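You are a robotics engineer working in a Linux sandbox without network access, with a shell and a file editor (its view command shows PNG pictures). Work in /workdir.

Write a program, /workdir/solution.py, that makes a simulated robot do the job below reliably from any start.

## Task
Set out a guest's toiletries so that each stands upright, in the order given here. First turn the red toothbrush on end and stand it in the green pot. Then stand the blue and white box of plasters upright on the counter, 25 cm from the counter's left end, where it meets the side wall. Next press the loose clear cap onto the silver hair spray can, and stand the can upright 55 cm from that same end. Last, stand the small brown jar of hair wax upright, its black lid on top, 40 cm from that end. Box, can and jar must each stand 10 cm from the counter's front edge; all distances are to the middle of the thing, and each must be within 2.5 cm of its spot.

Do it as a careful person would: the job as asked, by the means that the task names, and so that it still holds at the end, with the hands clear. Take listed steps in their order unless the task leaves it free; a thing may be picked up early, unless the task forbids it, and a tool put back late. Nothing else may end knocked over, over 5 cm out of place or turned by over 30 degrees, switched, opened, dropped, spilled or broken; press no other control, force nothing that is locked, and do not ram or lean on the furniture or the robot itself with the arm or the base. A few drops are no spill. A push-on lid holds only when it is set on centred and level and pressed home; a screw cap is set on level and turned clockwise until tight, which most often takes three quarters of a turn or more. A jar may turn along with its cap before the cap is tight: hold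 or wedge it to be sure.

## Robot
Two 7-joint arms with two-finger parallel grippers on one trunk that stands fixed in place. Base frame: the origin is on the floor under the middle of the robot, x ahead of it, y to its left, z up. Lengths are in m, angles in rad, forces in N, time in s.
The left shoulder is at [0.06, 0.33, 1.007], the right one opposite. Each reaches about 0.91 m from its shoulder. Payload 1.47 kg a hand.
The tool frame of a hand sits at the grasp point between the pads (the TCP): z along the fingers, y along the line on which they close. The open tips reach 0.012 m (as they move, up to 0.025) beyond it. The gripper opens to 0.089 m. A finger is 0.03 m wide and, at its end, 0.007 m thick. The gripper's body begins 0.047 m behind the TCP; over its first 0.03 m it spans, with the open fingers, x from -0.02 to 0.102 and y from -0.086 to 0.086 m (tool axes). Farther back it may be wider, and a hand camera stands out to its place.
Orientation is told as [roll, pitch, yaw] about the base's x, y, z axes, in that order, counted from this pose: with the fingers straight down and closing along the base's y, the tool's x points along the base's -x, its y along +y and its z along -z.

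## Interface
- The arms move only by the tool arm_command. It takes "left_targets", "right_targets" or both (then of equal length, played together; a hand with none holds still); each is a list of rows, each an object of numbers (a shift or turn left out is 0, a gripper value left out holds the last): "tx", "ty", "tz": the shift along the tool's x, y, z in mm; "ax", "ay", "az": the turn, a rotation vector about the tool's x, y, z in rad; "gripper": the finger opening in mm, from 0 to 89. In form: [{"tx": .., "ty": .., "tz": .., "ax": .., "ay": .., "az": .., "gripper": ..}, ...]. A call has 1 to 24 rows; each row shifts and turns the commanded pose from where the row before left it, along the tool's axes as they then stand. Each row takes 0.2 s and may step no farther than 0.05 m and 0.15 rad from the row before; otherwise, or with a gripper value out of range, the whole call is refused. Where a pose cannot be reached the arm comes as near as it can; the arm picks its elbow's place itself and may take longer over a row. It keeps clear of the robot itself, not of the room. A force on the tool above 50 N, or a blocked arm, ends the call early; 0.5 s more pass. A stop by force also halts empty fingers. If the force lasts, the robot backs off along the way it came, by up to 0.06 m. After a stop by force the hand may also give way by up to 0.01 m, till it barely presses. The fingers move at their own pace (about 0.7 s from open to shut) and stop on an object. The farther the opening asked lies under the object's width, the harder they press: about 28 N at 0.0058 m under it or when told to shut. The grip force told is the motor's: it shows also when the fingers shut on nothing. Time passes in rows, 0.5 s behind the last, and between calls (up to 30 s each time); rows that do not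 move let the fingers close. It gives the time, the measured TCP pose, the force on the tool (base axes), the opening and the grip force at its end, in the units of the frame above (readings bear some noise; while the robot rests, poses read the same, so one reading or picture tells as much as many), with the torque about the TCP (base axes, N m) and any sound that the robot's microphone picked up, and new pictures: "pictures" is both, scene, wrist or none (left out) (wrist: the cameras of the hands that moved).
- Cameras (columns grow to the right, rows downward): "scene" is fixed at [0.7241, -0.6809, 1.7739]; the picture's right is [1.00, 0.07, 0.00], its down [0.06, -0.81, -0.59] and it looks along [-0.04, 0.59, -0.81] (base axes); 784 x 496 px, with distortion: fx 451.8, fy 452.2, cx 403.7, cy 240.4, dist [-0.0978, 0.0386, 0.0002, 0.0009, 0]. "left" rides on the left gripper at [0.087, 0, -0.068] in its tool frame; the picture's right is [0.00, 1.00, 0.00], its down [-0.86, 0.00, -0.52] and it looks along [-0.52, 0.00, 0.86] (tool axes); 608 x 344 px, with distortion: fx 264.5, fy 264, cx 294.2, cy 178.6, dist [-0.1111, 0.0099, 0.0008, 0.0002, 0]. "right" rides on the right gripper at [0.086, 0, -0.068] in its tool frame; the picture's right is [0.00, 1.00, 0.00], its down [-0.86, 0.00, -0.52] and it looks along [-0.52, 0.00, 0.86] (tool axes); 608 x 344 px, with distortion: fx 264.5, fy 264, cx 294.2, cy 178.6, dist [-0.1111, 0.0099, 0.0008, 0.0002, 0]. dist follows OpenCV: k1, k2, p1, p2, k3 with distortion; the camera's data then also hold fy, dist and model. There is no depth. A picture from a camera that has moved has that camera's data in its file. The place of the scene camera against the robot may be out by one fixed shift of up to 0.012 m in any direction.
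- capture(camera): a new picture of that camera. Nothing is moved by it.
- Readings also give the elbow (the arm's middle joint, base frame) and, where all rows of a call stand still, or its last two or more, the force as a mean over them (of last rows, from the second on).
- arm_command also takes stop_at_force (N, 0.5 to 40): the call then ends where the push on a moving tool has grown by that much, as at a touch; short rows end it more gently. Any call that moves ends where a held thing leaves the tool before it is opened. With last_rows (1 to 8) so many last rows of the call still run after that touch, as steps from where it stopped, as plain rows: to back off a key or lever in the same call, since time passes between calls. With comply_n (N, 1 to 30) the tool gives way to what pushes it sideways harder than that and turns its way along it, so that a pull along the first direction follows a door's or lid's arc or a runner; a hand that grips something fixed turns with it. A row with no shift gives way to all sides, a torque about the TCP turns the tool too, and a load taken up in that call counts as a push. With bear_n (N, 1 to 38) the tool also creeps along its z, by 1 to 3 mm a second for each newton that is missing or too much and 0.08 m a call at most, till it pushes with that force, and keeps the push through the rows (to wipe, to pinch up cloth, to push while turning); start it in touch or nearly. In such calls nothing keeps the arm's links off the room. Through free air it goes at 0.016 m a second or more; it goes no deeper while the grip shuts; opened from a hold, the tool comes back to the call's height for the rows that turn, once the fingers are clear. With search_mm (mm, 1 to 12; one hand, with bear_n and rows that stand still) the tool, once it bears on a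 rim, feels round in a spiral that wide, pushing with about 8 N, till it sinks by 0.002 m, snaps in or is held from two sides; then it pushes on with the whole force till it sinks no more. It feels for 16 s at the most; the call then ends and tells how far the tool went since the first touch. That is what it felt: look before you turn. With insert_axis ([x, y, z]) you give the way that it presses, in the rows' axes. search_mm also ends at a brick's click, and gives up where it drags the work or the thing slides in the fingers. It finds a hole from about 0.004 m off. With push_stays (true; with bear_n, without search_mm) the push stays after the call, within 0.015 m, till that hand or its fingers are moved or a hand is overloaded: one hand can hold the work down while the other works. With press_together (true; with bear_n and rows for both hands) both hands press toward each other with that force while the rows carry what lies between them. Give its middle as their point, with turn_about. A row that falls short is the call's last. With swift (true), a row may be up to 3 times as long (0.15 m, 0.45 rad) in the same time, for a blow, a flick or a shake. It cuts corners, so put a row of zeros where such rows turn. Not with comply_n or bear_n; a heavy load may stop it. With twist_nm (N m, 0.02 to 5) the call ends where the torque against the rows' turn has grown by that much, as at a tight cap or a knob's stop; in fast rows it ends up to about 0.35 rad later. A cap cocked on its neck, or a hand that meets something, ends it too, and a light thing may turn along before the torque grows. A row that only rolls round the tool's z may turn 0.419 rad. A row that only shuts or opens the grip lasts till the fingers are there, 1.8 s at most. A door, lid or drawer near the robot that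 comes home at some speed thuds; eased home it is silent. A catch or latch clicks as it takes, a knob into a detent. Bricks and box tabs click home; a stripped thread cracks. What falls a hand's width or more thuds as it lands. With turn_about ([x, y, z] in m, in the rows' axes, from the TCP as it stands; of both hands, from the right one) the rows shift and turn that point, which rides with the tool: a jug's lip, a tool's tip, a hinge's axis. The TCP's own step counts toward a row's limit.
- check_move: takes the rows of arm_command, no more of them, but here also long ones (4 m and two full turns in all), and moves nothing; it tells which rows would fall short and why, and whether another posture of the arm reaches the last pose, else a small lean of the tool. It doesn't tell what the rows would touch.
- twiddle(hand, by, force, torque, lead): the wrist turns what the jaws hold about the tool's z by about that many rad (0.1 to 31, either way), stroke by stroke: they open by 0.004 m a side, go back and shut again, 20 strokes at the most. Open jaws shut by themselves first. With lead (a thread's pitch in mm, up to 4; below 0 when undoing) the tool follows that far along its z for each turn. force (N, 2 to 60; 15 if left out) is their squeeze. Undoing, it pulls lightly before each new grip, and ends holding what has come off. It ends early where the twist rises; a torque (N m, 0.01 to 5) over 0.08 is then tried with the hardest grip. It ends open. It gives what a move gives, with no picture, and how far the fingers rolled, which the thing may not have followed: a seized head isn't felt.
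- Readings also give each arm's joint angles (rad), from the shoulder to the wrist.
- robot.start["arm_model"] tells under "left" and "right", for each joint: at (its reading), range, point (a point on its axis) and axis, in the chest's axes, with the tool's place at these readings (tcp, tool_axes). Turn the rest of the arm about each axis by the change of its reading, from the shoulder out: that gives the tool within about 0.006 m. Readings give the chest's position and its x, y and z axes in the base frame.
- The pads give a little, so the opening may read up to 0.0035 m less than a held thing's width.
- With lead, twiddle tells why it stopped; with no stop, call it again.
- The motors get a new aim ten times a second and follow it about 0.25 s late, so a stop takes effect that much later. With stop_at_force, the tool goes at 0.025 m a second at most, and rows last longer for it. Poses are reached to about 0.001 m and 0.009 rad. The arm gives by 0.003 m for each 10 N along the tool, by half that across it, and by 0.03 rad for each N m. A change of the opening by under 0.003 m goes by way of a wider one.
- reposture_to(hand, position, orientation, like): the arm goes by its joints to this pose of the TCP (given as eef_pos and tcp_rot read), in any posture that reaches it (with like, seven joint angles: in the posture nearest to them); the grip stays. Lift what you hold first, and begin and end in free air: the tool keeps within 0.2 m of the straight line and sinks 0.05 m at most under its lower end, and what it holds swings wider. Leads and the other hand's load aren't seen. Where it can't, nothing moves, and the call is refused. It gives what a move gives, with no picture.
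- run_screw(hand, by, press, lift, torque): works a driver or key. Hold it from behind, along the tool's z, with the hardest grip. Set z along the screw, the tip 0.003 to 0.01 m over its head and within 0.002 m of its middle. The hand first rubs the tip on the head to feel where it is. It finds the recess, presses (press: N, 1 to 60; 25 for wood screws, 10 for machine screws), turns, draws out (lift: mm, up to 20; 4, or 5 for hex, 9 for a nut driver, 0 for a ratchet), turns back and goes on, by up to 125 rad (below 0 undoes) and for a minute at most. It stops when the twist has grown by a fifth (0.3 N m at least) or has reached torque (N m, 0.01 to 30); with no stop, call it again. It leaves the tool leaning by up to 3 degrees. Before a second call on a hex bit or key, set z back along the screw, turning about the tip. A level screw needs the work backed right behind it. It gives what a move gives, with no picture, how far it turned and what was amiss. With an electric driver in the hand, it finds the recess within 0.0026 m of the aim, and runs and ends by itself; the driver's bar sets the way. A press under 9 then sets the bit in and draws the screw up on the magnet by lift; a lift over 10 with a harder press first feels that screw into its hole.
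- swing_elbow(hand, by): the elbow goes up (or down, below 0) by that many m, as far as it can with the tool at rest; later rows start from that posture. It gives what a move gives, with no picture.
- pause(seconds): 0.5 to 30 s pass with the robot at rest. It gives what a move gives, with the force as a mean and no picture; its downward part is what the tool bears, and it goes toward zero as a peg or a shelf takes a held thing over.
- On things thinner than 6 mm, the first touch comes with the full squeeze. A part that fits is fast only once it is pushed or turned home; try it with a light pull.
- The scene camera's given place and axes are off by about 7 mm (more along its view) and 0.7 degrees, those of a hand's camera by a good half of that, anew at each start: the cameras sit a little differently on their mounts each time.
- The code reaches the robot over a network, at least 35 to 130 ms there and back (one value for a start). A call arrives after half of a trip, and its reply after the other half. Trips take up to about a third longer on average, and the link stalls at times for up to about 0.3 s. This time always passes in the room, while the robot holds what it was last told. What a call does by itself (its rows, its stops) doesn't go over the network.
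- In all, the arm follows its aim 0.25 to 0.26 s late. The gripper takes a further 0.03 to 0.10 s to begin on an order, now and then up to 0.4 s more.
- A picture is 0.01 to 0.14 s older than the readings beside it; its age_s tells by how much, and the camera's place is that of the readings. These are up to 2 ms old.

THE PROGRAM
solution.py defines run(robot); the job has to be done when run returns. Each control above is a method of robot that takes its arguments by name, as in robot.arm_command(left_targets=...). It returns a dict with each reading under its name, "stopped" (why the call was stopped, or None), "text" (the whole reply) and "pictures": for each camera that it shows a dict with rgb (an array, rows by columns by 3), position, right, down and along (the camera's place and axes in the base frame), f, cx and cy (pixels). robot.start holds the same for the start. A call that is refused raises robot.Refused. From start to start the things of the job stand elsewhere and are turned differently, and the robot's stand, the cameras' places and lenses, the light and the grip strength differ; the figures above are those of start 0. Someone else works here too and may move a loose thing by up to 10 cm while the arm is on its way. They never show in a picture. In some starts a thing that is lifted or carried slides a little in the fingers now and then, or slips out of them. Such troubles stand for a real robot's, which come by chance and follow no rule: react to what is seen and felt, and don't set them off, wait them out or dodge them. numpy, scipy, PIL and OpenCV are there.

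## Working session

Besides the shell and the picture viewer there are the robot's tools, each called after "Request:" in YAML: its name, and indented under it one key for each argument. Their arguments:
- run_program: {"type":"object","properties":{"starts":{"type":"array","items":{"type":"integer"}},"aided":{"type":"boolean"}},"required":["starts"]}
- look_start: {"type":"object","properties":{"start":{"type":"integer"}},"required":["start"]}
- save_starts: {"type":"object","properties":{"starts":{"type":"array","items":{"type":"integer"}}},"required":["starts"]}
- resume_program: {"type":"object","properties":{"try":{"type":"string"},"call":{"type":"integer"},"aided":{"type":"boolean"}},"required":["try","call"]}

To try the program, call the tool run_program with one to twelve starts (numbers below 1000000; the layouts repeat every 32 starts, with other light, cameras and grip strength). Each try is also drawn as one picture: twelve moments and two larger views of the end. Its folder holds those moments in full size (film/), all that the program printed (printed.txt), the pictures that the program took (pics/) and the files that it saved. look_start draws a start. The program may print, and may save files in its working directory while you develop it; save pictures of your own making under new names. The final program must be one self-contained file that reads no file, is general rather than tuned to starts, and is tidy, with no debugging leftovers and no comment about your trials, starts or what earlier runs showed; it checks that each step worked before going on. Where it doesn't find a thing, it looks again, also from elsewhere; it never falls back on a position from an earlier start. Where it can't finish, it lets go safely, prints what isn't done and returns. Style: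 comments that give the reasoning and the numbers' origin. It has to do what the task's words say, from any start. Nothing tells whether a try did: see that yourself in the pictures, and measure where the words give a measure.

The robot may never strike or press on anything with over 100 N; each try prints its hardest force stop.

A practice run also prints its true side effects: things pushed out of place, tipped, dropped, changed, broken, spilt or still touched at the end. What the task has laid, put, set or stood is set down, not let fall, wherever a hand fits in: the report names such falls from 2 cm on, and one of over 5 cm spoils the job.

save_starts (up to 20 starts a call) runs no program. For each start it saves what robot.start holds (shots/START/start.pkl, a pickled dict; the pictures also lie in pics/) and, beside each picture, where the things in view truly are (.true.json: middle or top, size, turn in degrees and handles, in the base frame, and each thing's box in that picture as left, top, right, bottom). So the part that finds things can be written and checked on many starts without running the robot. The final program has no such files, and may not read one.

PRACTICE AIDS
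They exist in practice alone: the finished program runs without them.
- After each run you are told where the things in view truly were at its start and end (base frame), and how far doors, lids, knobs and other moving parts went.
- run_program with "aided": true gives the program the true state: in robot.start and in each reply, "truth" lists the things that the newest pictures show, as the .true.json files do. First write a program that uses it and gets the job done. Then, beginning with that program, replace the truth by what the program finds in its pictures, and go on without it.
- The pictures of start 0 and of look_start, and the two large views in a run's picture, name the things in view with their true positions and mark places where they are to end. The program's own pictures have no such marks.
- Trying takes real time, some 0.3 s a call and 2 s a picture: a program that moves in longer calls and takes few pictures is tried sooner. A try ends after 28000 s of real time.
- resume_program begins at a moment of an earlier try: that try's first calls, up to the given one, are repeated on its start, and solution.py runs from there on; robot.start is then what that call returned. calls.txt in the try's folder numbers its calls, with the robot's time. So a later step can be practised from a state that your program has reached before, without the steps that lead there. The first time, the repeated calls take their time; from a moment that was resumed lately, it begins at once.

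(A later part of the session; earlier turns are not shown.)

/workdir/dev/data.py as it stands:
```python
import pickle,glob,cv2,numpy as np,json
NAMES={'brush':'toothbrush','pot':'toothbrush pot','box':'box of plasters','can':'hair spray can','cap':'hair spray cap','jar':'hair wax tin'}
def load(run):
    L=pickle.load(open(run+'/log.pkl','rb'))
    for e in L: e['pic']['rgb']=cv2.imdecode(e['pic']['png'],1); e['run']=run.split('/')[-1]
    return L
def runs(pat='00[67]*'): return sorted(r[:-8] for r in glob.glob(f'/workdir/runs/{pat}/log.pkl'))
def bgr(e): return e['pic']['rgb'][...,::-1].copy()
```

```bash
cd /workdir/dev; cat parts/60_job.py
```

```text
# ---------------------------------------------------------------------------
# The job
# ---------------------------------------------------------------------------

ATTEMPTS = 10       # for each step
ON_SPOT = 0.018     # of the task's 0.025, the rest is left for the cameras' error
TOUCH = 2.5         # well over the force reading's noise of 0.5
PRESS = 16          # the cap snaps on at 10 to 13; from about 17 on, the pads slide on it


@dataclass
class Goal:
    """Where a held thing is to go. poses(held) gives the hand's end poses and their costs."""
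    place: np.ndarray
    poses: object
    rise: float = LIFT      # the way ends this far above, and the rest is felt for
    into: tuple = ()        # the thing that it goes into or onto


class NoWay(Trouble):
    def __init__(self, name, goal):
        super().__init__(f"neither hand can bring the {name} to its place")
        self.name, self.goal = name, goal


class Job:
    def __init__(self, robot):
        self.world = World(robot)
        self.things = self.world.things
        self.cap_holds = False

    # --- Goals -------------------------------------------------------------

    def spot(self, name):
        return self.world.counter.place(FROM_EDGE, FROM_WALL[name])

    def onto_spot(self, name):
        """The task's spot or, if something stands close by, a place as near to it as may be."""
        shifts = np.vstack([[0, 0], 0.013 * turn(2, np.arange(8) * np.pi / 4)[:, :2, 0]])

        def poses(held):
            ends = holding_poses(held, self.spot(name) + shifts)
            cost = np.repeat(300 * np.hypot(*shifts.T), len(HEADINGS))
            # The box looks best with its face to the front.
            return ends, cost + (name == "box") * 0.5 * np.abs(np.cos(ends[:, HEADING] - self.world.counter.yaw))
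        return Goal(self.spot(name), poses)

    def aside(self, name, near=None, away=(), lay=False):
        """A place with room all round, off the task's spots and well away from some other
        places, as near as may be to where the thing is or to a given place."""
        from_edge, from_wall = lattice(np.arange(0.08, 0.27, 0.03), np.arange(0.12, 1.05, 0.03)).T
        beside_sink = (from_edge < 0.18) | (from_wall < 0.55)
        places = self.world.counter.place(from_edge[beside_sink], from_wall[beside_sink])
        taken = [thing.centre[:2] for other, thing in self.things.items() if other != name]
        taken += [self.spot(other) for other in FROM_WALL]
        wanted = [0.16 if "brush" in (name, other) else 0.11 for other in self.things if other != name]
        wanted += [0.11] * len(FROM_WALL) + [0.2] * len(away)
        lack = np.clip(wanted - np.linalg.norm(places[:, None] - [*taken, *away], axis=2), 0, None)
        if near is None:
            near = self.holder(name).pose[:2] if self.holder(name) else self.things[name].centre[:2]
        cost = 5 * np.linalg.norm(places - near, axis=1) + 60 * lack.max(1)
        best = np.argsort(cost)[:8]

        def poses(held):
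            leans = (-np.pi / 2, np.pi / 2) if lay or name == "brush" else (0,)
            ends = np.vstack([holding_poses(held, places[best], lean=lean) for lean in leans])
            return ends, np.tile(np.repeat(cost[best], len(HEADINGS)), len(leans)) + np.abs(ends[:, TILT])
        return Goal(places[best[0]], poses)

    def into_pot(self):
        """Let go upright, the brush would fall against the rim and its foot skid across the pot.
        So it is set in leaning by 0.17 rad, which brings it within 3 mm of the rim."""
        def poses(held):
            ends = []
            for lean in (-0.17, 0.17):
                leaning = holding_poses(held, self.things["pot"].centre[:2], COUNTER_Z + POT_FLOOR, lean)
                # Its foot stands 7 mm off the pot's middle, and its own middle 16 mm farther out.
                leaning[:, :2] += 0.023 * unit((tool_axes(leaning) @ held.up)[:, :2])
                ends.append(leaning)
            ends = np.vstack(ends)
            return ends, np.abs(ends[:, TILT])
        # Its foot passes 25 mm over the rim, which allows for a slide in the fingers.
        return Goal(self.things["pot"].centre[:2], poses, 2 * HALF["pot"][2] - POT_FLOOR + 0.025, ("pot",))

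    def onto_can(self):
        def poses(held):
            ends = holding_poses(held, self.things["can"].centre[:2], COUNTER_Z + CAP_SEAT)
            return ends, np.zeros(len(ends))
        return Goal(self.things["can"].centre[:2], poses, 2 * HALF["can"][2] - CAP_SEAT + 0.025, ("can",))

    # --- Taking hold -------------------------------------------------------

    def holder(self, name):
        return next((hand for hand in self.world.hands if hand.held and hand.held.name == name), None)

    def plan_pick(self, hand, name, goal, without):
        """The best grasp from which the thing can go on to its goal, and the route to above it."""
        thing, world = self.things[name], self.world
        grasps = grasps_of(thing)
        gap = grasps[0].opening
        poses = np.array([grasp.pose for grasp in grasps])
        top = thing.centre[2] + thing.depth()
        rise = np.maximum(0.05, top + HOVER + lowest_tip(poses[:, TILT], gap) - poses[:, Z])
        descent = subdivide(np.stack([raised(poses, rise), poses], 1), 0.02, 1)
        cost = tightness(world.scene(hand, without, near=(name,)).hand_clearance(descent, gap), begins_tight=False)
        cost += [grasp.cost for grasp in grasps]
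        ways = plan_travel(world.scene(hand, without), hand, raised(poses, rise), cost, gap, poses[:, None])
        best, tried = (np.inf, None, None), set()
        for total, i, route, joints in ways:
            kind = tuple(np.round(poses[i, HEADING:] * [1, 20, 20]))     # like grasps fare alike
            if kind in tried:
                continue
            tried.add(kind)
            grasp = replace(grasps[i], pose=raised(route[-1], -rise[i]))
            carry = plan_carry(world.scene(hand, (name, *without), reserve=True), hand, joints, grasp.pose,
                               grasp.held, grasp.width, *goal.poses(grasp.held), goal.rise, goal.into)
            if carry and total + carry[0] < best[0]:
                best = total + carry[0], grasp, route
            if len(tried) >= (4 if best[1] else 24):
                break
        return best[1:]

    def expect(self, thing, within):
        """Raise unless a thing was seen where it was, and that close."""
        if thing.name in self.world.missing:
            raise Trouble(f"the {thing.name} is not where it was")
        now = self.things[thing.name]
        if np.linalg.norm(now.centre - thing.centre) > within or np.trace(now.axes.T @ thing.axes) < 2.9:
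            raise Trouble(f"the {thing.name} has moved")
        return now

    def choose(self, name, goal, without=()):
        """Hand, grasp and route to take a thing to its goal, were some others not there; or None."""
        # The hand on whose side the thing and its goal lie gets the first try.
        for hand in self.world.hands[::1 if self.things[name].centre[Y] + goal.place[Y] > -0.1 else -1]:
            self.world.stand_by(self.world.other(hand))
            grasp, route = self.plan_pick(hand, name, goal, without)
            if grasp:
                return hand, grasp, route
        return None

    def make_way(self, name, goal):
        """No hand can take a thing to its goal: move a neighbour aside, or bring the two closer."""
        ends = np.array([self.things[name].centre[:2], goal.place])
        for other in [other for other in self.things if other not in (name, "brush", "pot", *goal.into)]:
            close = np.linalg.norm(ends - self.things[other].centre[:2], axis=1).min() < 0.2
            if close and self.choose(name, goal, without=(other,)):
                return self.put(other, self.aside(other, away=ends))
        if np.linalg.norm(ends[0] - ends[1]) > 0.2 or "can" not in goal.into:
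            return self.put(name, self.aside(name, near=goal.place))
        return self.put("can", self.aside("can", near=self.spot("can"), away=ends[1:]))

    def pick(self, name, goal):
        self.empty_hands()
        world, thing = self.world, self.things[name]
        choice = self.choose(name, goal)
        if choice is None:
            raise NoWay(name, goal)
        hand, grasp, route = choice

        hand.grip(grasp.opening)
        known = dict(self.things)
        if route[-2, Z] > route[-1, Z] + 0.04:
            self.go(hand, route[1:-1])
            world.look(hand)
            for other in known.values():
                self.expect(other, 0.02)
            route = route[-2:]
        self.go(hand, route[1:])
        world.look(hand, name)
        for other in known.values():
            self.expect(other, 0.02)

        # The grasp follows what the close look tells.
        now = self.things[name]
        swing = now.axes @ thing.axes.T
        pose = grasp.pose.copy()
        pose[:3] = now.centre + swing @ (pose[:3] - thing.centre)
        pose[HEADING] += np.arctan2(swing[1, 0], swing[0, 0])
        hover = raised(pose, hand.pose[Z] - pose[Z])
        self.go(hand, [hover])
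        try:
            self.close_on(hand, now, pose, grasp)
        except Trouble:
            hand.grip(grasp.opening)
            hand.move([hover], 0.02)
            raise
        return hand

    def close_on(self, hand, thing, pose, grasp):
        if hand.feel(raised(pose, 0.003), 4, 0.01):
            self.world.missing.add(thing.name)
            raise Trouble(f"the hand met something on its way down to the {thing.name}")
        self.world.track(self.world.view(hand), thing.name)
        self.expect(thing, 0.008)
        if thing.name == "brush":
            # Its neck is so low that the tips have to feel for the counter and stay just off it.
            hand.grip(0.016)
            hand.feel(raised(pose, -0.008), 2, 0.002)
            hand.move([raised(hand.pose, 0.0007)])
        else:
            hand.move([pose])
        hand.grip(0)
        # The pads give by up to 3.5 mm.
        if not max(grasp.width - 0.007, 0.003) < hand.gap < grasp.width + 0.008:
            self.world.missing.add(thing.name)
            raise Trouble(f"the fingers missed the {thing.name}")
        held = grasp.held.moved(pose[:3], tool_axes(pose)).seen_from(*hand.measured())
        held.centre[1] = grasp.held.centre[1]       # the fingers centre it
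        hand.held, hand.width = held, hand.gap
        del self.things[thing.name]

    # --- Carrying and setting down -----------------------------------------

    def go(self, hand, route, *steps, **options):
        stopped = hand.move(route, *steps, **options)
        self.check_hold(hand)
        if stopped:
            raise Trouble(f"the {hand.side} arm was stopped: {stopped}")

    def check_hold(self, hand):
        """Raise if the fingers have closed up, as the held thing is gone then."""
        if hand.held and hand.gap < 0.6 * hand.width:
            name = hand.held.name
            self.let_go(hand)
            self.world.missing.add(name)
            raise Trouble(f"the {name} slipped out of the fingers")

    def carry(self, hand, goal):
        """Bring the held thing over its goal, allowing for slides in the fingers and for things
        that were moved meanwhile. Returns the end pose, which then lies straight below."""
        world = self.world
        for _ in range(5):
            world.stand_by(world.other(hand))
            plan = plan_carry(world.scene(hand), hand, hand.joints, hand.pose, hand.held, hand.width,
                              *goal.poses(hand.held), goal.rise, goal.into)
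            if plan is None:
                raise Trouble(f"no way to carry the {hand.held.name}")
            _, route, end = plan
            chosen = np.argmin(np.abs(wrap(goal.poses(hand.held)[0] - end)).sum(1))
            known = dict(self.things)
            self.go(hand, route[1:2], 0.015)
            self.go(hand, route[2:-1], 0.02, 0.1)
            # A thing that has slid down in the fingers meets what is under it early.
            if hand.feel(route[-1], 6, 0.02):
                self.go(hand, [raised(hand.pose, LIFT)], 0.015)
            self.check_hold(hand)
            views = world.look(hand, *goal.into)
            if world.missing.intersection(goal.into):
                raise Trouble(f"the {goal.into[0]} is not where it was")
            if goal.into:
                # The hand's own camera sees the cap well, but the thin brush only edge on.
                hand.held = fit_in_hand(views[:1 + (hand.held.name == "brush")], hand.held, hand.measured())
            change = wrap(goal.poses(hand.held)[0][chosen] - end)
            shifted = max(np.linalg.norm(self.things[name].centre - known[name].centre) for name in known)
            if np.linalg.norm(change[:2]) < 0.008 and abs(change[TILT]) < 0.06 and shifted < 0.015:
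                end = end + change
                self.go(hand, [raised(end, hand.pose[Z] - end[Z])], 0.003, 0.03)
                return end
        raise Trouble(f"the {hand.held.name} does not come to rest over its place")

    def let_go(self, hand):
        """Open the fingers and draw back. The thing is taken to be where it was held."""
        thing = hand.held.moved(*hand.measured())
        hand.grip(hand.width + 0.025)
        hand.held = None
        self.things[thing.name] = thing
        self.world.slant.pop(thing.name, None)
        return thing

    def set_down(self, hand, end, goal):
        """Lower the held thing until it rests, let go, and withdraw."""
        touched = hand.feel(raised(end, -0.03), TOUCH)
        self.check_hold(hand)
        for name in goal.into:
            # The last chance to see that it was moved meanwhile.
            centre = self.things[name].centre
            self.world.track(self.world.view(self.world.other(hand)), name)
            touched &= name not in self.world.missing and np.linalg.norm(self.things[name].centre - centre) < 0.015
        if not touched or hand.pose[Z] > end[Z] + 0.03:
            hand.move([raised(end, goal.rise)], 0.015)
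            raise Trouble(f"the {hand.held.name} did not come down on its place")
        away = withdrawn(hand.pose, hand.held)
        thing = self.let_go(hand)
        self.go(hand, [away], 0.02)
        return thing

    def put(self, name, goal):
        """Move a thing to a goal on the counter, and see that it rests there."""
        hand = self.holder(name) or self.pick(name, goal)
        thing = self.set_down(hand, self.carry(hand, goal), goal)
        self.things[name] = settled(thing)
        self.world.look(hand, name)

    # --- The steps ---------------------------------------------------------

    def pot_brush(self):
        goal = self.into_pot()
        hand = self.holder("brush") or self.pick("brush", goal)
        self.set_down(hand, self.carry(hand, goal), goal)
        self.see_into_pot(hand)

    def see_into_pot(self, hand):
        """The red handle in the pot shows only from above."""
        world, pot = self.world, self.things["pot"].centre
        world.stand_by(world.other(hand))
        world.overhead(hand, pot[1], world.counter.measure(pot)[0])
        view = world.view(hand)
        world.track(view, "pot")
        world.find([view], ["brush"])

    def stand(self, name, spot):
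        for other in [name for name in ("can", "capped", "cap", "jar", "box") if name in self.things]:
            there = standing(name, self.spot(spot)).distance(self.things[other].balls()[:, :3].T)
            if other != name and not self.holder(name) and (there - self.things[other].balls()[:, 3]).min() < -0.004:
                self.put(other, self.aside(other))
        if name in self.things and self.things[name].up[2] < -0.7:
            self.put(name, self.aside(name, lay=True))      # no hand turns it over in one go
        else:
            self.put(name, self.onto_spot(spot))

    def cap_can(self):
        for name in ("can", "cap", "capped"):
            if name in self.things and not self.things[name].upright:
                return self.put(name, self.aside(name, lay=self.things[name].up[2] < -0.7))
        if "capped" in self.things:
            # The cap has come down on the can, or the can has fallen, so it may be loose.
            return self.press_home(self.pick("capped", self.onto_spot("can")))
        goal = self.onto_can()
        hand = self.holder("cap") or self.pick("cap", goal)
        end = self.carry(hand, goal)
        touched = hand.feel(raised(end, -0.025), 3)
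        self.check_hold(hand)
        # The cap first meets the can 2 mm above its seat. Far higher up, it is on the dome or the button.
        if not touched or hand.pose[Z] > end[Z] + 0.015:
            closed = touched and abs(hand.pose[Z] - end[Z] - (goal.rise - 0.025)) < 0.008
            self.go(hand, [raised(end, goal.rise)], 0.01)
            if closed:
                # A cap that has fallen looks the same either way up; this one has its closed end down.
                hand.held = replace(hand.held, axes=hand.held.axes @ turn(1, np.pi))
                self.put("cap", self.aside("cap", lay=True))
            raise Trouble("the cap did not go onto the can")
        tool = hand.measured()
        hand.held = standing("capped", hand.held.moved(*tool).centre).seen_from(*tool)
        del self.things["can"]
        return self.press_home(hand)

    def press_home(self, hand):
        """Press the cap down and try it: it is home if the can's weight of 1.6 N comes up with it."""
        can = standing("can", hand.held.moved(*hand.measured()).centre)
        hand.feel(raised(hand.pose, -0.022), PRESS, 0.001)
        self.check_hold(hand)
        position, axes = hand.measured()
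        hand.held = standing("capped", can.centre).seen_from(position, axes)
        self.go(hand, [raised(hand.pose, position[Z] + LIFT - hand.pose[Z])], 0.005)
        self.cap_holds = hand.load() > 0.9
        if not self.cap_holds:
            cap = standing("cap", can.centre).moved(CAP_SEAT * UP, np.eye(3))
            hand.held, self.things["can"] = cap.seen_from(position, axes), can
            self.go(hand, [raised(hand.pose, self.onto_can().rise - LIFT)], 0.01)
            raise Trouble("the cap does not hold on the can")

    def stands(self, name, spot):
        thing = self.things.get(name)
        return (thing is not None and thing.upright and name not in self.world.missing
                and np.linalg.norm(thing.centre[:2] - self.spot(spot)) < ON_SPOT)

    def steps_left(self):
        steps = [("stand the toothbrush in the pot", self.world.potted, self.pot_brush),
                 ("stand the box on its spot", self.stands("box", "box"), lambda: self.stand("box", "box")),
                 ("press the cap onto the can", self.cap_holds, self.cap_can),
                 ("stand the can on its spot", self.stands("capped", "can"), lambda: self.stand("capped", "can")),
                 ("stand the jar on its spot", self.stands("jar", "jar"), lambda: self.stand("jar", "jar"))]
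        return [(what, action) for what, done, action in steps if not done]

    def empty_hands(self):
        """Put down whatever is held: close by if there is a way, else straight below."""
        for hand in self.world.hands:
            try:
                if hand.held:
                    self.put(hand.held.name, self.aside(hand.held.name))
            except Trouble:
                if hand.held:
                    hand.feel(raised(hand.pose, COUNTER_Z - hand.pose[Z]), TOUCH)
                    self.world.missing.add(self.let_go(hand).name)
                    hand.move([raised(hand.pose, 0.06)], 0.02)

    def last_look(self):
        """With both hands clear above the counter, check everything once more."""
        world, (left, right) = self.world, self.world.hands
        self.see_into_pot(right)
        world.stand_by(right)
        world.overhead(left, self.spot("jar")[1])
        view = world.view(left)
        world.missing |= {"box", "capped", "jar"} - world.track(view)

    def run(self):
        world, attempts = self.world, {}
        world.survey()
        checked = False
        while True:
            if world.missing:
                self.empty_hands()
                self.cap_holds &= "capped" not in world.missing
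                world.find_missing()
            steps = self.steps_left()
            if checked and not steps:
                return
            what, action = steps[0] if steps else ("check the result", self.last_look)
            attempts[what] = attempts.get(what, 0) + 1
            if attempts[what] > ATTEMPTS:
                raise Stuck(f"too many attempts to {what}")
            try:
                try:
                    action()
                except NoWay as blocked:
                    self.make_way(blocked.name, blocked.goal)
            except Trouble as trouble:
                print(f"Starting anew, as {trouble}.")
                # What fails twice with one grasp is tried with a fresh one.
                if attempts[what] % 2 == 0:
                    self.empty_hands()
            checked = not steps and not world.missing


def run(robot):
    job = Job(robot)
    try:
        job.run()
        print("Done: the toothbrush stands in the pot, and box, capped can and jar stand on their spots.")
    except (Stuck, robot.Refused) as reason:
        job.empty_hands()
        print(f"Stopped: {reason}. Not done: {'; '.join(what for what, _ in job.steps_left())}.")
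```

```bash
cd /workdir/dev; cat sv.py; cat spy.py; cat build.sh; cat lv.py; cat rp.py; cat lg.sh; cat ed.py; ls ../runs | tail -30
```

```text
from vis import *
D=pickle.load(open('/workdir/dev/surveys.pkl','rb'))
def views(run):
    out=[]
    for e in D[run]['es']:
        c=e['cam']; p=dict(e['pic']); p['rgb']=cv2.imdecode(p['png'],1)
        out.append(S.View(p,tool(e['state'],c),e['state'][c+'_finger_gap'],D[run]['mounts'][c]))
    return out


# ======================= dev wrapper =======================
import time, pickle, os, sys, traceback
NAMES={'brush':'toothbrush','pot':'toothbrush pot','box':'box of plasters','can':'hair spray can','cap':'hair spray cap','jar':'hair wax tin'}
LOG=None; SPY=None
def log(*a):
    print(f'[{SPY.n:3d} {SPY.state["t"]:6.1f}]',*a,file=LOG,flush=True)
class Spy:
    def __init__(s,robot):
        s._r=robot; s.start=robot.start; s.Refused=robot.Refused; s.T={}; s.log=[]; s.state=dict(robot.start); s.note=''; s.n=0; s.job=None; s.events=[]
    def _take(s,rep):
        s.state.update({k:v for k,v in rep.items() if k not in('pictures','truth','arm_model')})
        for t in rep.get('truth') or []:
            if 'centre' not in t and t['name']=='toothbrush pot': t=dict(t,centre=[t['top'][0],t['top'][1],0.866])
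            o=s.T.get(t['name'])
            if o and 'centre' in t and t['name'] in NAMES.values() and np.linalg.norm(np.subtract(o['centre'],t['centre']))>0.004:
                d=[np.linalg.norm(np.subtract(s.state[h+'_eef_pos'],t['centre'])) for h in('left','right')]
                if min(d)>0.16: log(f"  !! {t['name']} moved {o['centre']} -> {t['centre']} tilt {t.get('tilt')} yaw {o.get('yaw')}->{t.get('yaw')} hands {np.round(d,2)}")
            s.T[t['name']]=t
        for c,p in (rep.get('pictures') or {}).items():
            if c=='scene': continue
            p=dict(p); p['png']=cv2.imencode('.png',p.pop('rgb'))[1]
            e=dict(cam=c,pic=p,state=dict(s.state),truth=dict(s.T),fresh=[t['name'] for t in rep.get('truth') or []],note=s.note,n=s.n)
            if s.job:
                w=s.job.world; pk=lambda t:t and (t.name,t.centre.copy(),t.axes.copy())
                e.update(things=[pk(t) for t in w.things.values()],held={h.side:pk(h.held) for h in w.hands},mounts={h.side:h.mount for h in w.hands},counter=w.counter and (w.counter.corner,w.counter.yaw),balls={h.side:h.balls() for h in w.hands})
            s.log.append(e)
        if rep.get('stopped') and 'as much as was asked' not in rep['stopped']: log('  !! stop:',rep['stopped'])
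        for l in rep['text'].splitlines():
            if l.startswith('heard'): log('  ',l)
    def __getattr__(s,n):
        f=getattr(s._r,n)
        def g(**k):
            rep=f(**k); s.n+=1; s._take(rep); return rep
        return g
def mm(v): return np.round(np.asarray(v)*1000,1).tolist()
def r2(v): return np.round(np.asarray(v,float),2).tolist()
def err(th):
    t=SPY.T.get(NAMES.get('can' if th.name=='capped' else th.name))
    if not t: return ''
    return f"err {mm(th.centre-t['centre'])} tilt {t.get('tilt')} yaw {t.get('yaw')}"
def desc(th): return f"{th.name} {mm(th.centre)} up {r2(th.up)} x {r2(th.axes[:,0])} {err(th)}"
def wrap_fn(owner,name,after=None,before=None):
    f=owner[name] if isinstance(owner,dict) else getattr(owner,name)
    def g(*a,**k):
        if before: before(*a,**k)
        t0=time.process_time(); r=f(*a,**k)
        if after: after(r,time.process_time()-t0,*a,**k)
        return r
    if isinstance(owner,dict): owner[name]=g
    else: setattr(owner,name,g)
G=globals()
wrap_fn(G,'fit_on_counter',lambda r,t,v,th,pl,*a:log(f'      fit n={len(pl)} v={len(v)} d={np.linalg.norm(v[-1].position-r[0].centre):.2f} s={r[1]:.2f}',desc(r[0])))
wrap_fn(G,'fit_in_pot',lambda r,t,v,pot:log(f'      inpot s={r[1]:.2f}',desc(r[0])))
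wrap_fn(G,'fit_in_hand',lambda r,t,v,held,tool:log(f'    inhand {held.name} shift {mm(r.centre-held.centre)} turn {np.arcsin(np.cross(held.up,r.up)[1]):.3f} | old {err(held.moved(*tool))} | new {err(r.moved(*tool))}'))
wrap_fn(G,'calibrated',lambda r,t,v:log('   calib',mm(r[0]),round(r[1],2)))
wrap_fn(G,'find_counter',lambda r,t,v:log('   counter',mm(r[0].corner),round(r[0].yaw,4),round(r[1],2),'true',SPY.T.get('short counter') and mm(np.add(SPY.T['short counter']['top'][:2],[-.385,.31]))))
wrap_fn(World,'view',None,lambda w,h,*a:log('    view',h.side,len(SPY.log),r2(h.pose)))
wrap_fn(World,'find_missing',None,lambda w:w.missing and (log('!! find missing',w.missing),SPY.events.append('missing '+','.join(w.missing))))
wrap_fn(World,'travel',lambda r,t,w,h,*a:r or log('!! no travel',h.side))
wrap_fn(Job,'plan_pick',lambda r,t,j,h,n,g,w:log('plan_pick',h.side,n,r[0] and r2(r[0].pose),f'{t:.1f}s'))
wrap_fn(Job,'close_on',lambda r,t,j,h,*a:log('  holding',h.held.name,round(h.gap,4),err(h.held.moved(*h.measured()))))
wrap_fn(Job,'carry',lambda r,t,j,h,*a:log('  carried to',r2(r),round(h.gap,4),f'{t:.1f}s',h.held.name,err(h.held.moved(*h.measured()))))
wrap_fn(Job,'let_go',lambda r,t,j,h,*a:log('  let go',desc(r)))
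wrap_fn(Hand,'feel',lambda r,t,h,p,f,*a:log('   feel',f,r,'short of aim',mm(h.measured()[0]-p[:3]),'F',h.read('force').tolist(),'gap',round(h.gap,4)))
wrap_fn(Hand,'unbend',lambda r,t,h:(log('!! unbent',r2(h.joints),r2(h.pose)),SPY.events.append('unbend')),lambda h:log('!! unbend',r2(h.joints),r2(h.pose)))
wrap_fn(Hand,'load',lambda r,t,h,*a:log('   load',r))
wrap_fn(Job,'make_way',None,lambda j,n,g:(log('!! make way',n),SPY.events.append('make way '+n)))
_ti=Trouble.__init__
def _t(self,m): log('!! TROUBLE',m); _ti(self,m)
Trouble.__init__=_t
_ji=Job.__init__
def _j(self,r): _ji(self,r); SPY.job=self
Job.__init__=_j
_run=run
def run(robot):
    global LOG,SPY
    LOG=open('log.txt','w'); SPY=Spy(robot); SPY._take(robot.start)
    try: _run(SPY)
    except Exception: traceback.print_exc(file=LOG); print(traceback.format_exc()[-600:])
    finally:
        if SPY.events: print(SPY.events)
        if SPY.job and SPY.job.world.counter:
            for t in SPY.job.things.values(): log('END',desc(t))
        pickle.dump(SPY.log,open('log.pkl','wb')); LOG.close()
#!/bin/bash
# usage: build.sh [dev]
cd /workdir/dev
python - "$@" <<'PY'
import glob,sys
src='\n\n\n'.join(open(f).read().strip('\n') for f in sorted(glob.glob('parts/[1-6]*.py')))+'\n'
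if len(sys.argv)>1: src+=open('spy.py').read()+''.join(open(f).read() for f in sys.argv[2:])
compile(src,'solution.py','exec'); open('/workdir/solution.py','w').write(src); print(len(src.splitlines()),'lines')
PY
# helpers to view logged pictures of new-style runs
import sys,pickle,numpy as np,cv2
sys.path.insert(0,'/workdir/dev')
from vis import *
_L={}
def log(run):
    if run not in _L: _L[run]=pickle.load(open(glob.glob(f'/workdir/runs/{run}/log.pkl')[0],'rb'))
    return _L[run]
def V(run,i):
    L=log(run); e=L[i]; c=e['cam']; p=dict(e['pic']); p['rgb']=cv2.imdecode(p['png'],1)
    m=(e.get('mounts') or L[-1]['mounts'])[c]
    v=S.View(p,tool(e['state'],c),e['state'][c+'_finger_gap'],m)
    if 'balls' in e: v.hide(*e['balls']['left' if c=='right' else 'right'])
    v.e=e; v.things={t[0]:S.Thing(*t) for t in e.get('things',[])}
    v.held={s:S.Thing(*t).moved(*tool(e['state'],s)) for s,t in e.get('held',{}).items() if t}
    return v
def sheet(ims,cols,out):
    h,w=ims[0].shape[:2]; ims=[cv2.resize(i,(w,h)) for i in ims]
    while len(ims)%cols: ims.append(np.zeros_like(ims[0]))
    cv2.imwrite(out,np.vstack([np.hstack(ims[k:k+cols]) for k in range(0,len(ims),cols)]))
if __name__=='__main__':
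    ims=[]
    for a in sys.argv[1:]:
        run,idx=a.split(':')
        for i in map(int,idx.split(',')):
            v=V(run,i); im=show(v); im[v.shown<.5]=im[v.shown<.5]*.8+[40,0,0]
            for t in v.things.values(): draw(v,t,im,col=(0,200,0))
            for t in v.held.values(): draw(v,t,im,col=(0,255,255))
            cv2.putText(im,f'{run[-9:]} {i} {v.e["cam"]}',(10,20),0,.6,(0,255,255),2); ims.append(im)
    sheet(ims,2,'/tmp/v.png')
# rebuild a Job from a logged picture entry
import pickle,glob,sys,types,numpy as np
src='\n\n\n'.join(open(f).read().strip('\n') for f in sorted(glob.glob('/workdir/dev/parts/[1-6]*.py')))+'\n'
open('/tmp/rp_all.py','w').write(src); S=types.ModuleType('rp_all'); sys.modules['rp_all']=S; exec(compile(src,'/tmp/rp_all.py','exec'),S.__dict__)
def r2(v): return np.round(np.asarray(v,float),2).tolist()
def job(run,i):
    e=pickle.load(open(f'/workdir/runs/{run}/log.pkl','rb'))[i]
    st=pickle.load(open(f'/workdir/shots/{int(run.split("start")[1])%32}/start.pkl','rb'))
    R=types.SimpleNamespace(start=dict(e['state'],arm_model=st['arm_model']))
    j=S.Job(R); w=j.world; w.counter=S.Counter(*e['counter'])
    for t in e['things']: w.things[t[0]]=S.Thing(*t)
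    for h in w.hands:
        t=e['held'][h.side]; h.held=t and S.Thing(*t); h.width=h.gap; h.mount=e['mounts'][h.side]
    j.e=e; return j
def index(run,n):
    return [i for i,e in enumerate(pickle.load(open(f'/workdir/runs/{run}/log.pkl','rb'))) if e['n']==n][0]
#!/bin/bash
# lg.sh run from to : log without routine fits
awk -v a=${2:-0} -v b=${3:-9999} '{n=substr($0,2,3)+0; if(n>=a && n<=b) print}' /workdir/runs/$1/log.txt | grep -v "${4:-fit n=1 v=1\|  view }" | sed 's/up \[0.0, 0.0, 1.0\] x \[1.0, 0.0, 0.0\] //; s/ \+/ /g' | cut -c1-210
def sub(f,a,b,n=1):
    f=F(f); s=open(f).read(); assert s.count(a)>=1,(f,a); open(f,'w').write(s.replace(a,b,n))
def cut(f,a,b,new):
    f=F(f); s=open(f).read(); i=s.index(a); j=s.index(b,i) if b else len(s); open(f,'w').write(s[:i]+new+s[j:])
def F(f):
    import glob
    return glob.glob(f'/workdir/dev/parts/{f}_*.py')[0] if isinstance(f,int) else f
014_start51
014_start52
014_start53
014_start54
014_start55
014_start63
015_start56
015_start57
015_start58
015_start59
015_start60
015_start61
015_start62
015_start64
015_start65
015_start66
015_start67
015_start68
016_start0
016_start1
016_start10
016_start11
016_start12
016_start13
016_start2
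016_start3
016_start6
016_start7
016_start8
016_start9
```

```bash
cd /workdir/dev; cat dry.py; cat hook_drop.py; ls ../runs/016_start8 ../runs/016_start8/pics | head -60
```

```text
# kinematic stand-in for the robot: checks plans on the saved starts (no perception)
import pickle,json,sys,glob,types,time,numpy as np
from scipy.spatial.transform import Rotation as Rot
src='\n\n\n'.join(open(f).read().strip('\n') for f in sorted(glob.glob('/workdir/dev/parts/[1-6]*.py')))+'\n'
open('/tmp/dry_all.py','w').write(src); S=types.ModuleType('dry_all'); sys.modules['dry_all']=S; exec(compile(src,'/tmp/dry_all.py','exec'),S.__dict__)
NAMES={'brush':'toothbrush','pot':'toothbrush pot','box':'box of plasters','can':'hair spray can','cap':'hair spray cap','jar':'hair wax tin'}
def r2(v): return np.round(np.asarray(v,float),2).tolist()
class Fake:
    class Refused(Exception):pass
    def __init__(s,i):
        s.start=pickle.load(open(f'/workdir/shots/{i}/start.pkl','rb')); T={}
        for c in ['scene','left','right']:
            for t in json.load(open(f'/workdir/shots/{i}/pics/000_{c}.true.json'))['things']:
                if 'centre' not in t and t['name']=='toothbrush pot': t=dict(t,centre=t['top'],yaw=0)
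                T.setdefault(t['name'],t)
        j=T['hair wax tin']['centre']; T.setdefault('hair spray cap',dict(name='hair spray cap',centre=[j[0],j[1]+.1,.846],yaw=0))
        s.st={k:v for k,v in s.start.items() if k not in('pictures','truth')}; s.st.update(text='',stopped=None)
        s.arm={h:S.Arm(s.start['arm_model'][h],[0,0,1.007],np.eye(3)) for h in('left','right')}
        c=T['short counter']['top']; s.counter=S.Counter(np.array([c[0]-.385,c[1]+.31]),0.0); s.things={}; s.rows=0; s.out=[]; s.w=0; s.heavy=0
        for n,N in NAMES.items():
            c=np.array(T[N]['centre']); yaw=np.radians(T[N].get('yaw',0))
            s.things[n]=S.resting(n,S.turn(2,yaw)@S.turn(1,np.pi/2)).moved(c*[1,1,0],np.eye(3)) if n=='brush' else S.standing(n,c,yaw if n=='box' else 0)
    def arm_command(s,left_targets=None,right_targets=None,**k):
        h='left' if left_targets else 'right'; rows=left_targets or right_targets; s.rows+=len(rows)
        p=np.array(s.st[h+'_eef_pos']);R=Rot.from_euler('xyz',s.st[h+'_tcp_rot']).as_matrix()@np.diag([-1.,1,-1]); path=[]
        for r in rows:
            d=np.array([r.get(k,0) for k in('tx','ty','tz')])/1000;a=np.array([r.get(k,0) for k in('ax','ay','az')])
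            assert np.linalg.norm(d)<=0.05 and np.linalg.norm(a)<=0.15,(d,a)
            p=p+R@d;R=R@Rot.from_rotvec(a).as_matrix(); path.append(S.pose_from(p,R,0))
            if 'gripper' in r: s.st[h+'_finger_gap']=r['gripper']/1000 or s.w
        q=s.arm[h].follow(np.array(s.st[h+'_joint angles']),np.array([path]))[0][0,-1]
        s.st[h+'_joint angles']=q;s.st[h+'_eef_pos']=p;s.st[h+'_tcp_rot']=Rot.from_matrix(R@np.diag([-1.,1,-1])).as_euler('xyz')
        return dict(s.st)
    def reposture_to(s,hand,position,orientation,like):
        q=np.array(s.st[hand+'_joint angles']); q[4]=S.wrap(q[4]+np.pi); q[5]*=-1; q[6]=S.wrap(q[6]+np.pi); s.out.append('UNBEND')
        R=Rot.from_euler('xyz',orientation).as_matrix()@np.diag([-1.,1,-1]); s.st[hand+'_joint angles']=s.arm[hand].follow(q,np.array([[S.pose_from(position,R,0)]*4]))[0][0,-1]
        return dict(s.st)
    def pause(s,**k):
        f=[0,0,-1.8]
        return dict(s.st,**{'left_mean force':f,'right_mean force':f})
def patch():
    W,J,H=S.World,S.Job,S.Hand
    W.view=lambda w,h,p=None:None; W.look=lambda w,h,e=None:(e=="pot" and h.pose[2]>1.03 and w.watch(w.other(h),e) or None,None); W.track=lambda w,v,e=None:set(w.things)
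    S.find_counter=lambda v:(F.counter,1); S.fit_in_hand=lambda v,held,tool:held
    def find(w,v,names):
        for n in names:
            if n not in w.things: w.things[n]=F.things[n]
            w.missing.discard(n)
        return not w.missing
    W.find=find
    def feel(h,pose,force,step=0.004):
        if force in(4,6): h.move([pose]); return False
        h.move([S.raised(pose,{2:0.008,S.TOUCH:0.03,3:0.027}.get(force,0.02))]); return True
    H.feel=feel
    co=J.close_on
    def close_on(j,hand,thing,pose,grasp): F.w=grasp.width; F.out.append(f'{hand.side[0]}:{thing.name}{r2(pose[3:])}'); return co(j,hand,thing,pose,grasp)
    J.close_on=close_on
    tr=W.travel
    def travel(w,h,g,c):
        r=tr(w,h,g,c)
        if not r: F.out.append(f'NOTRAVEL {h.side} {r2(g[0])}')
        return r
    W.travel=travel
patch()
def go(i,change=None):
    global F
    F=Fake(i); t=time.time()
    if change: change(F)
    import io,contextlib; b=io.StringIO()
    with contextlib.redirect_stdout(b): S.run(F)
    txt=b.getvalue().strip().replace('\n',' | '); ok='Done:' in txt
    return ok,f"{i} {'ok' if ok else 'FAIL'} rows {F.rows} {time.time()-t:.0f}s {' '.join(F.out)} {txt.split('Done:')[0].split('Not done')[0]}"
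if __name__=='__main__':
    for i in map(int,sys.argv[1:]): print(go(i)[1],flush=True)

PLAN={0.3619: ('cap', 'top', 0, 0), 0.3655: ('cap', 'frac', 0.8, 0), 0.3588: ('cap', 'frac', 0.6, 0), 0.3305: ('brush', 'frac', 0.8, 0), 0.303: ('brush', 'top', 0, 0), 0.3675: ('box', 'tip', 0.05, 0.7), 0.3865: ('jar', 'tip', 0.05, 1.0), 0.3531: ('capped', 'tip', 0.03, 0.4), 0.3443: ('cap', 'tip', 0.05, 1.2), 0.3838: ('cap', 'frac', 0.9, 0), 0.3279: ('brush', 'frac', 0.6, 0), 0.3389: ('box', 'tip', 0.08, 0.4)}
_carry=Job.carry; _done=[]
def carry(j,hand,goal):
    sc=PLAN.get(round(float(SPY.start['left_eef_pos'][0]),4))
    if not sc or _done or hand.held.name!=sc[0]: return _carry(j,hand,goal)
    _done.append(1); w=j.world; w.stand_by(w.other(hand))
    _,route,end=plan_carry(w.scene(hand),hand,hand.joints,hand.pose,hand.held,hand.width,*goal.poses(hand.held),goal.rise,goal.into)
    path=subdivide(route,.02,.1)
    if sc[1]=='top': hand.move(path[1:],.03)
    elif sc[1]=='frac': hand.move(path[1:int(len(path)*sc[2])],.03)
    else:
        hand.move(path[1:],.03); p=raised(hand.pose,sc[2]+.03); q=p.copy(); q[TILT]+=sc[3]*(1 if p[TILT]<.1 else -1); hand.move([p,q])
    log('!! FORCED DROP',sc,r2(hand.pose)); print('forced',sc)
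    hand.grip(hand.width+.02); hand.load()
    if sc[1]=='top': hand.move([raised(hand.pose,.04)])
    hand.grip(0); j.check_hold(hand); log('!! still held'); return _carry(j,hand,goal)
Job.carry=carry
../runs/016_start8:
calls.txt
film
film.png
log.pkl
log.txt
pics
printed.txt
solution.py

../runs/016_start8/pics:
000_left.json
000_left.png
000_right.json
000_right.png
000_scene.json
000_scene.png
004_right.json
004_right.png
008_left.json
008_left.png
010_left.json
010_left.png
016_right.json
016_right.png
017_left.json
017_left.png
019_right.json
019_right.png
020_left.json
020_left.png
024_right.json
024_right.png
034_right.json
034_right.png
035_left.json
035_left.png
038_left.json
038_left.png
043_left.json
043_left.png
050_right.json
050_right.png
056_left.json
056_left.png
057_right.json
057_right.png
060_left.json
060_left.png
061_right.json
061_right.png
064_left.json
064_left.png
072_left.json
072_left.png
073_right.json
073_right.png
077_left.json
077_left.png
078_right.json
```

```bash
cd /workdir/dev; export OMP_NUM_THREADS=1 OPENBLAS_NUM_THREADS=1; cat vis.py | head -40; python lv.py 016_start8:0,1,2,3,4; ./lg.sh 016_start8 0 12 zzz
```

```text
import sys; sys.path.insert(0,'/workdir/dev')
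from data import *
import glob
def build(upto='4'):
    src=''.join(open(f).read()+'\n\n' for f in sorted(glob.glob('/workdir/dev/parts/[1-4]*.py')))
    g={'__name__':'vis_'}; import types; m=types.ModuleType('vis_'); sys.modules['vis_']=m; exec(compile(src,'all','exec'),m.__dict__); open('/tmp/all.py','w').write(src); return m
S=build()
from scipy.spatial.transform import Rotation
def tool(st,side): return np.array(st[side+'_eef_pos']),Rotation.from_euler('xyz',st[side+'_tcp_rot']).as_matrix()@np.diag([-1.,1,-1])
def start(i): return pickle.load(open(f'/workdir/shots/{i}/start.pkl','rb'))
def start_truth(i):
    T={}
    for c in ['scene','left','right']:
        for t in json.load(open(f'/workdir/shots/{i}/pics/000_{c}.true.json'))['things']:
            if t['name']=='toothbrush pot' and 'centre' not in t: t=dict(t,centre=[t['top'][0],t['top'][1],.866],yaw=0)
            T.setdefault(t['name'],t)
    j=T['hair wax tin']['centre']; T.setdefault('hair spray cap',dict(name='hair spray cap',centre=[j[0],j[1]+.1,.846],yaw=0))
    return T
def show(v): return np.ascontiguousarray(np.clip(v.rgb[...,::-1]*170,0,255).astype(np.uint8))
def thing_of(name,T):
    t=T[NAMES['can' if name=='capped' else name]]; c=np.array(t['centre']); yaw=np.radians(t.get('yaw',0))
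    if name=='brush': return S.Thing(name,np.r_[c[:2],S.COUNTER_Z+0.005],S.turn(2,yaw)@S.turn(1,np.pi/2))
    return S.standing(name,c,yaw)
def views(run):
    L=load(run); mounts={}
    for e in L:
        if e['cam']=='scene': continue
        a=(e['pic'],tool(e['state'],e['cam']),e['state'][e['cam']+'_finger_gap'])
        if e['cam'] not in mounts: mounts[e['cam']]=S.calibrated(S.View(*a))[0]
        e['args']=a+(mounts[e['cam']],)
    return [e for e in L if 'args' in e]
def draw(v,th,im,z=1,col=(0,0,255),off=(0,0)):
    _,a,b=S.visible_edges(v,S.OUTLINES[th.name],th.centre[None],th.axes[None])
    for p in (a+b)/2:
        if np.abs(p).max()<3000: cv2.circle(im,tuple(np.round((p-off+.5)*z-.5).astype(int)),1,col,-1)
def crop(v,th,size=380,gain=170):
    _,a,b=S.visible_edges(v,S.OUTLINES[th.name],th.centre[None],th.axes[None]); lo,hi=a.min(0),a.max(0); w=int((hi-lo).max()+24); o=np.round((lo+hi)/2-w/2)
    z=size/w; im=cv2.warpAffine(np.clip(v.rgb[...,::-1]*gain,0,255).astype(np.uint8),np.array([[z,0,(.5-o[0])*z-.5],[0,z,(.5-o[1])*z-.5]]),(size,size),flags=cv2.INTER_CUBIC); draw(v,th,im,z,off=o); return im
def dataset(): return pickle.load(open('/workdir/dev/set.pkl','rb'))
def view(e):
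[ 0 0.0] view left 2 [0.39, 0.25, 1.17, 3.14, -0.0, 0.0]
[ 0 0.0] calib [85.8, 0.5, -70.3, 1.0] 0.55
[ 0 0.0] view right 2 [0.38, -0.08, 1.14, 3.14, -0.0, 0.0]
[ 0 0.0] calib [88.9, 0.0, -70.9, -3.0] 0.56
[ 0 0.0] counter [373.0, 480.0] -0.002 0.26 true [380.0, 480.0]
[ 2 7.7] view right 2 [0.47, -0.34, 1.16, 0.0, 0.5, 0.0]
[ 5 14.9] view left 3 [0.47, 0.04, 1.16, 0.0, 0.5, 0.0]
[ 7 17.6] view left 4 [0.47, 0.26, 1.16, 0.0, 0.5, 0.0]
[ 8 17.6] counter [216.7, 481.0] -0.001 0.12 true [380.0, 480.0]
[ 8 17.6] fit n=6162 v=5 d=0.79 s=0.39 pot [543.7, -422.3, 866.0] err [0.7, -3.3, 0.0] tilt 0 yaw 127.0
[ 8 17.6] fit n=6093 v=5 d=0.45 s=0.40 jar [581.5, 80.1, 852.0] err [1.5, 0.1, 2.0] tilt 0 yaw -90.0
[ 8 17.6] fit n=6058 v=5 d=0.40 s=0.29 box [543.7, 309.8, 868.5] up [0.0, 0.0, 1.0] x [0.77, -0.64, 0.0] err [1.7, -0.2, 0.5] tilt 0 yaw -40.0
[ 8 17.6] fit n=6027 v=5 d=0.41 s=0.28 can [410.9, 73.2, 918.5] err [0.9, 0.2, 8.5] tilt 0 yaw 25.0
[ 8 17.6] fit n=6000 v=5 d=0.43 s=0.26 cap [581.7, 179.9, 846.0] err [1.7, -0.1, 0.0] tilt 0 yaw -90.0
[ 8 17.6] fit n=5968 v=5 d=0.61 s=0.40 brush [442.5, -156.9, 823.0] up [0.91, 0.41, 0.0] x [0.0, 0.0, -1.0] err [-5.5, -2.9, -1.0] tilt 0 yaw 24.0
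[ 9 29.8] plan_pick right brush [0.48, -0.14, 0.84, 0.42, 0.0, 0.0] 1.9s
[ 11 35.5] view right 5 [0.48, -0.14, 1.08, 0.42, 0.0, 0.0]
[ 12 35.5] view left 6 [0.32, 0.27, 1.21, 1.61, -0.5, 0.0]
```

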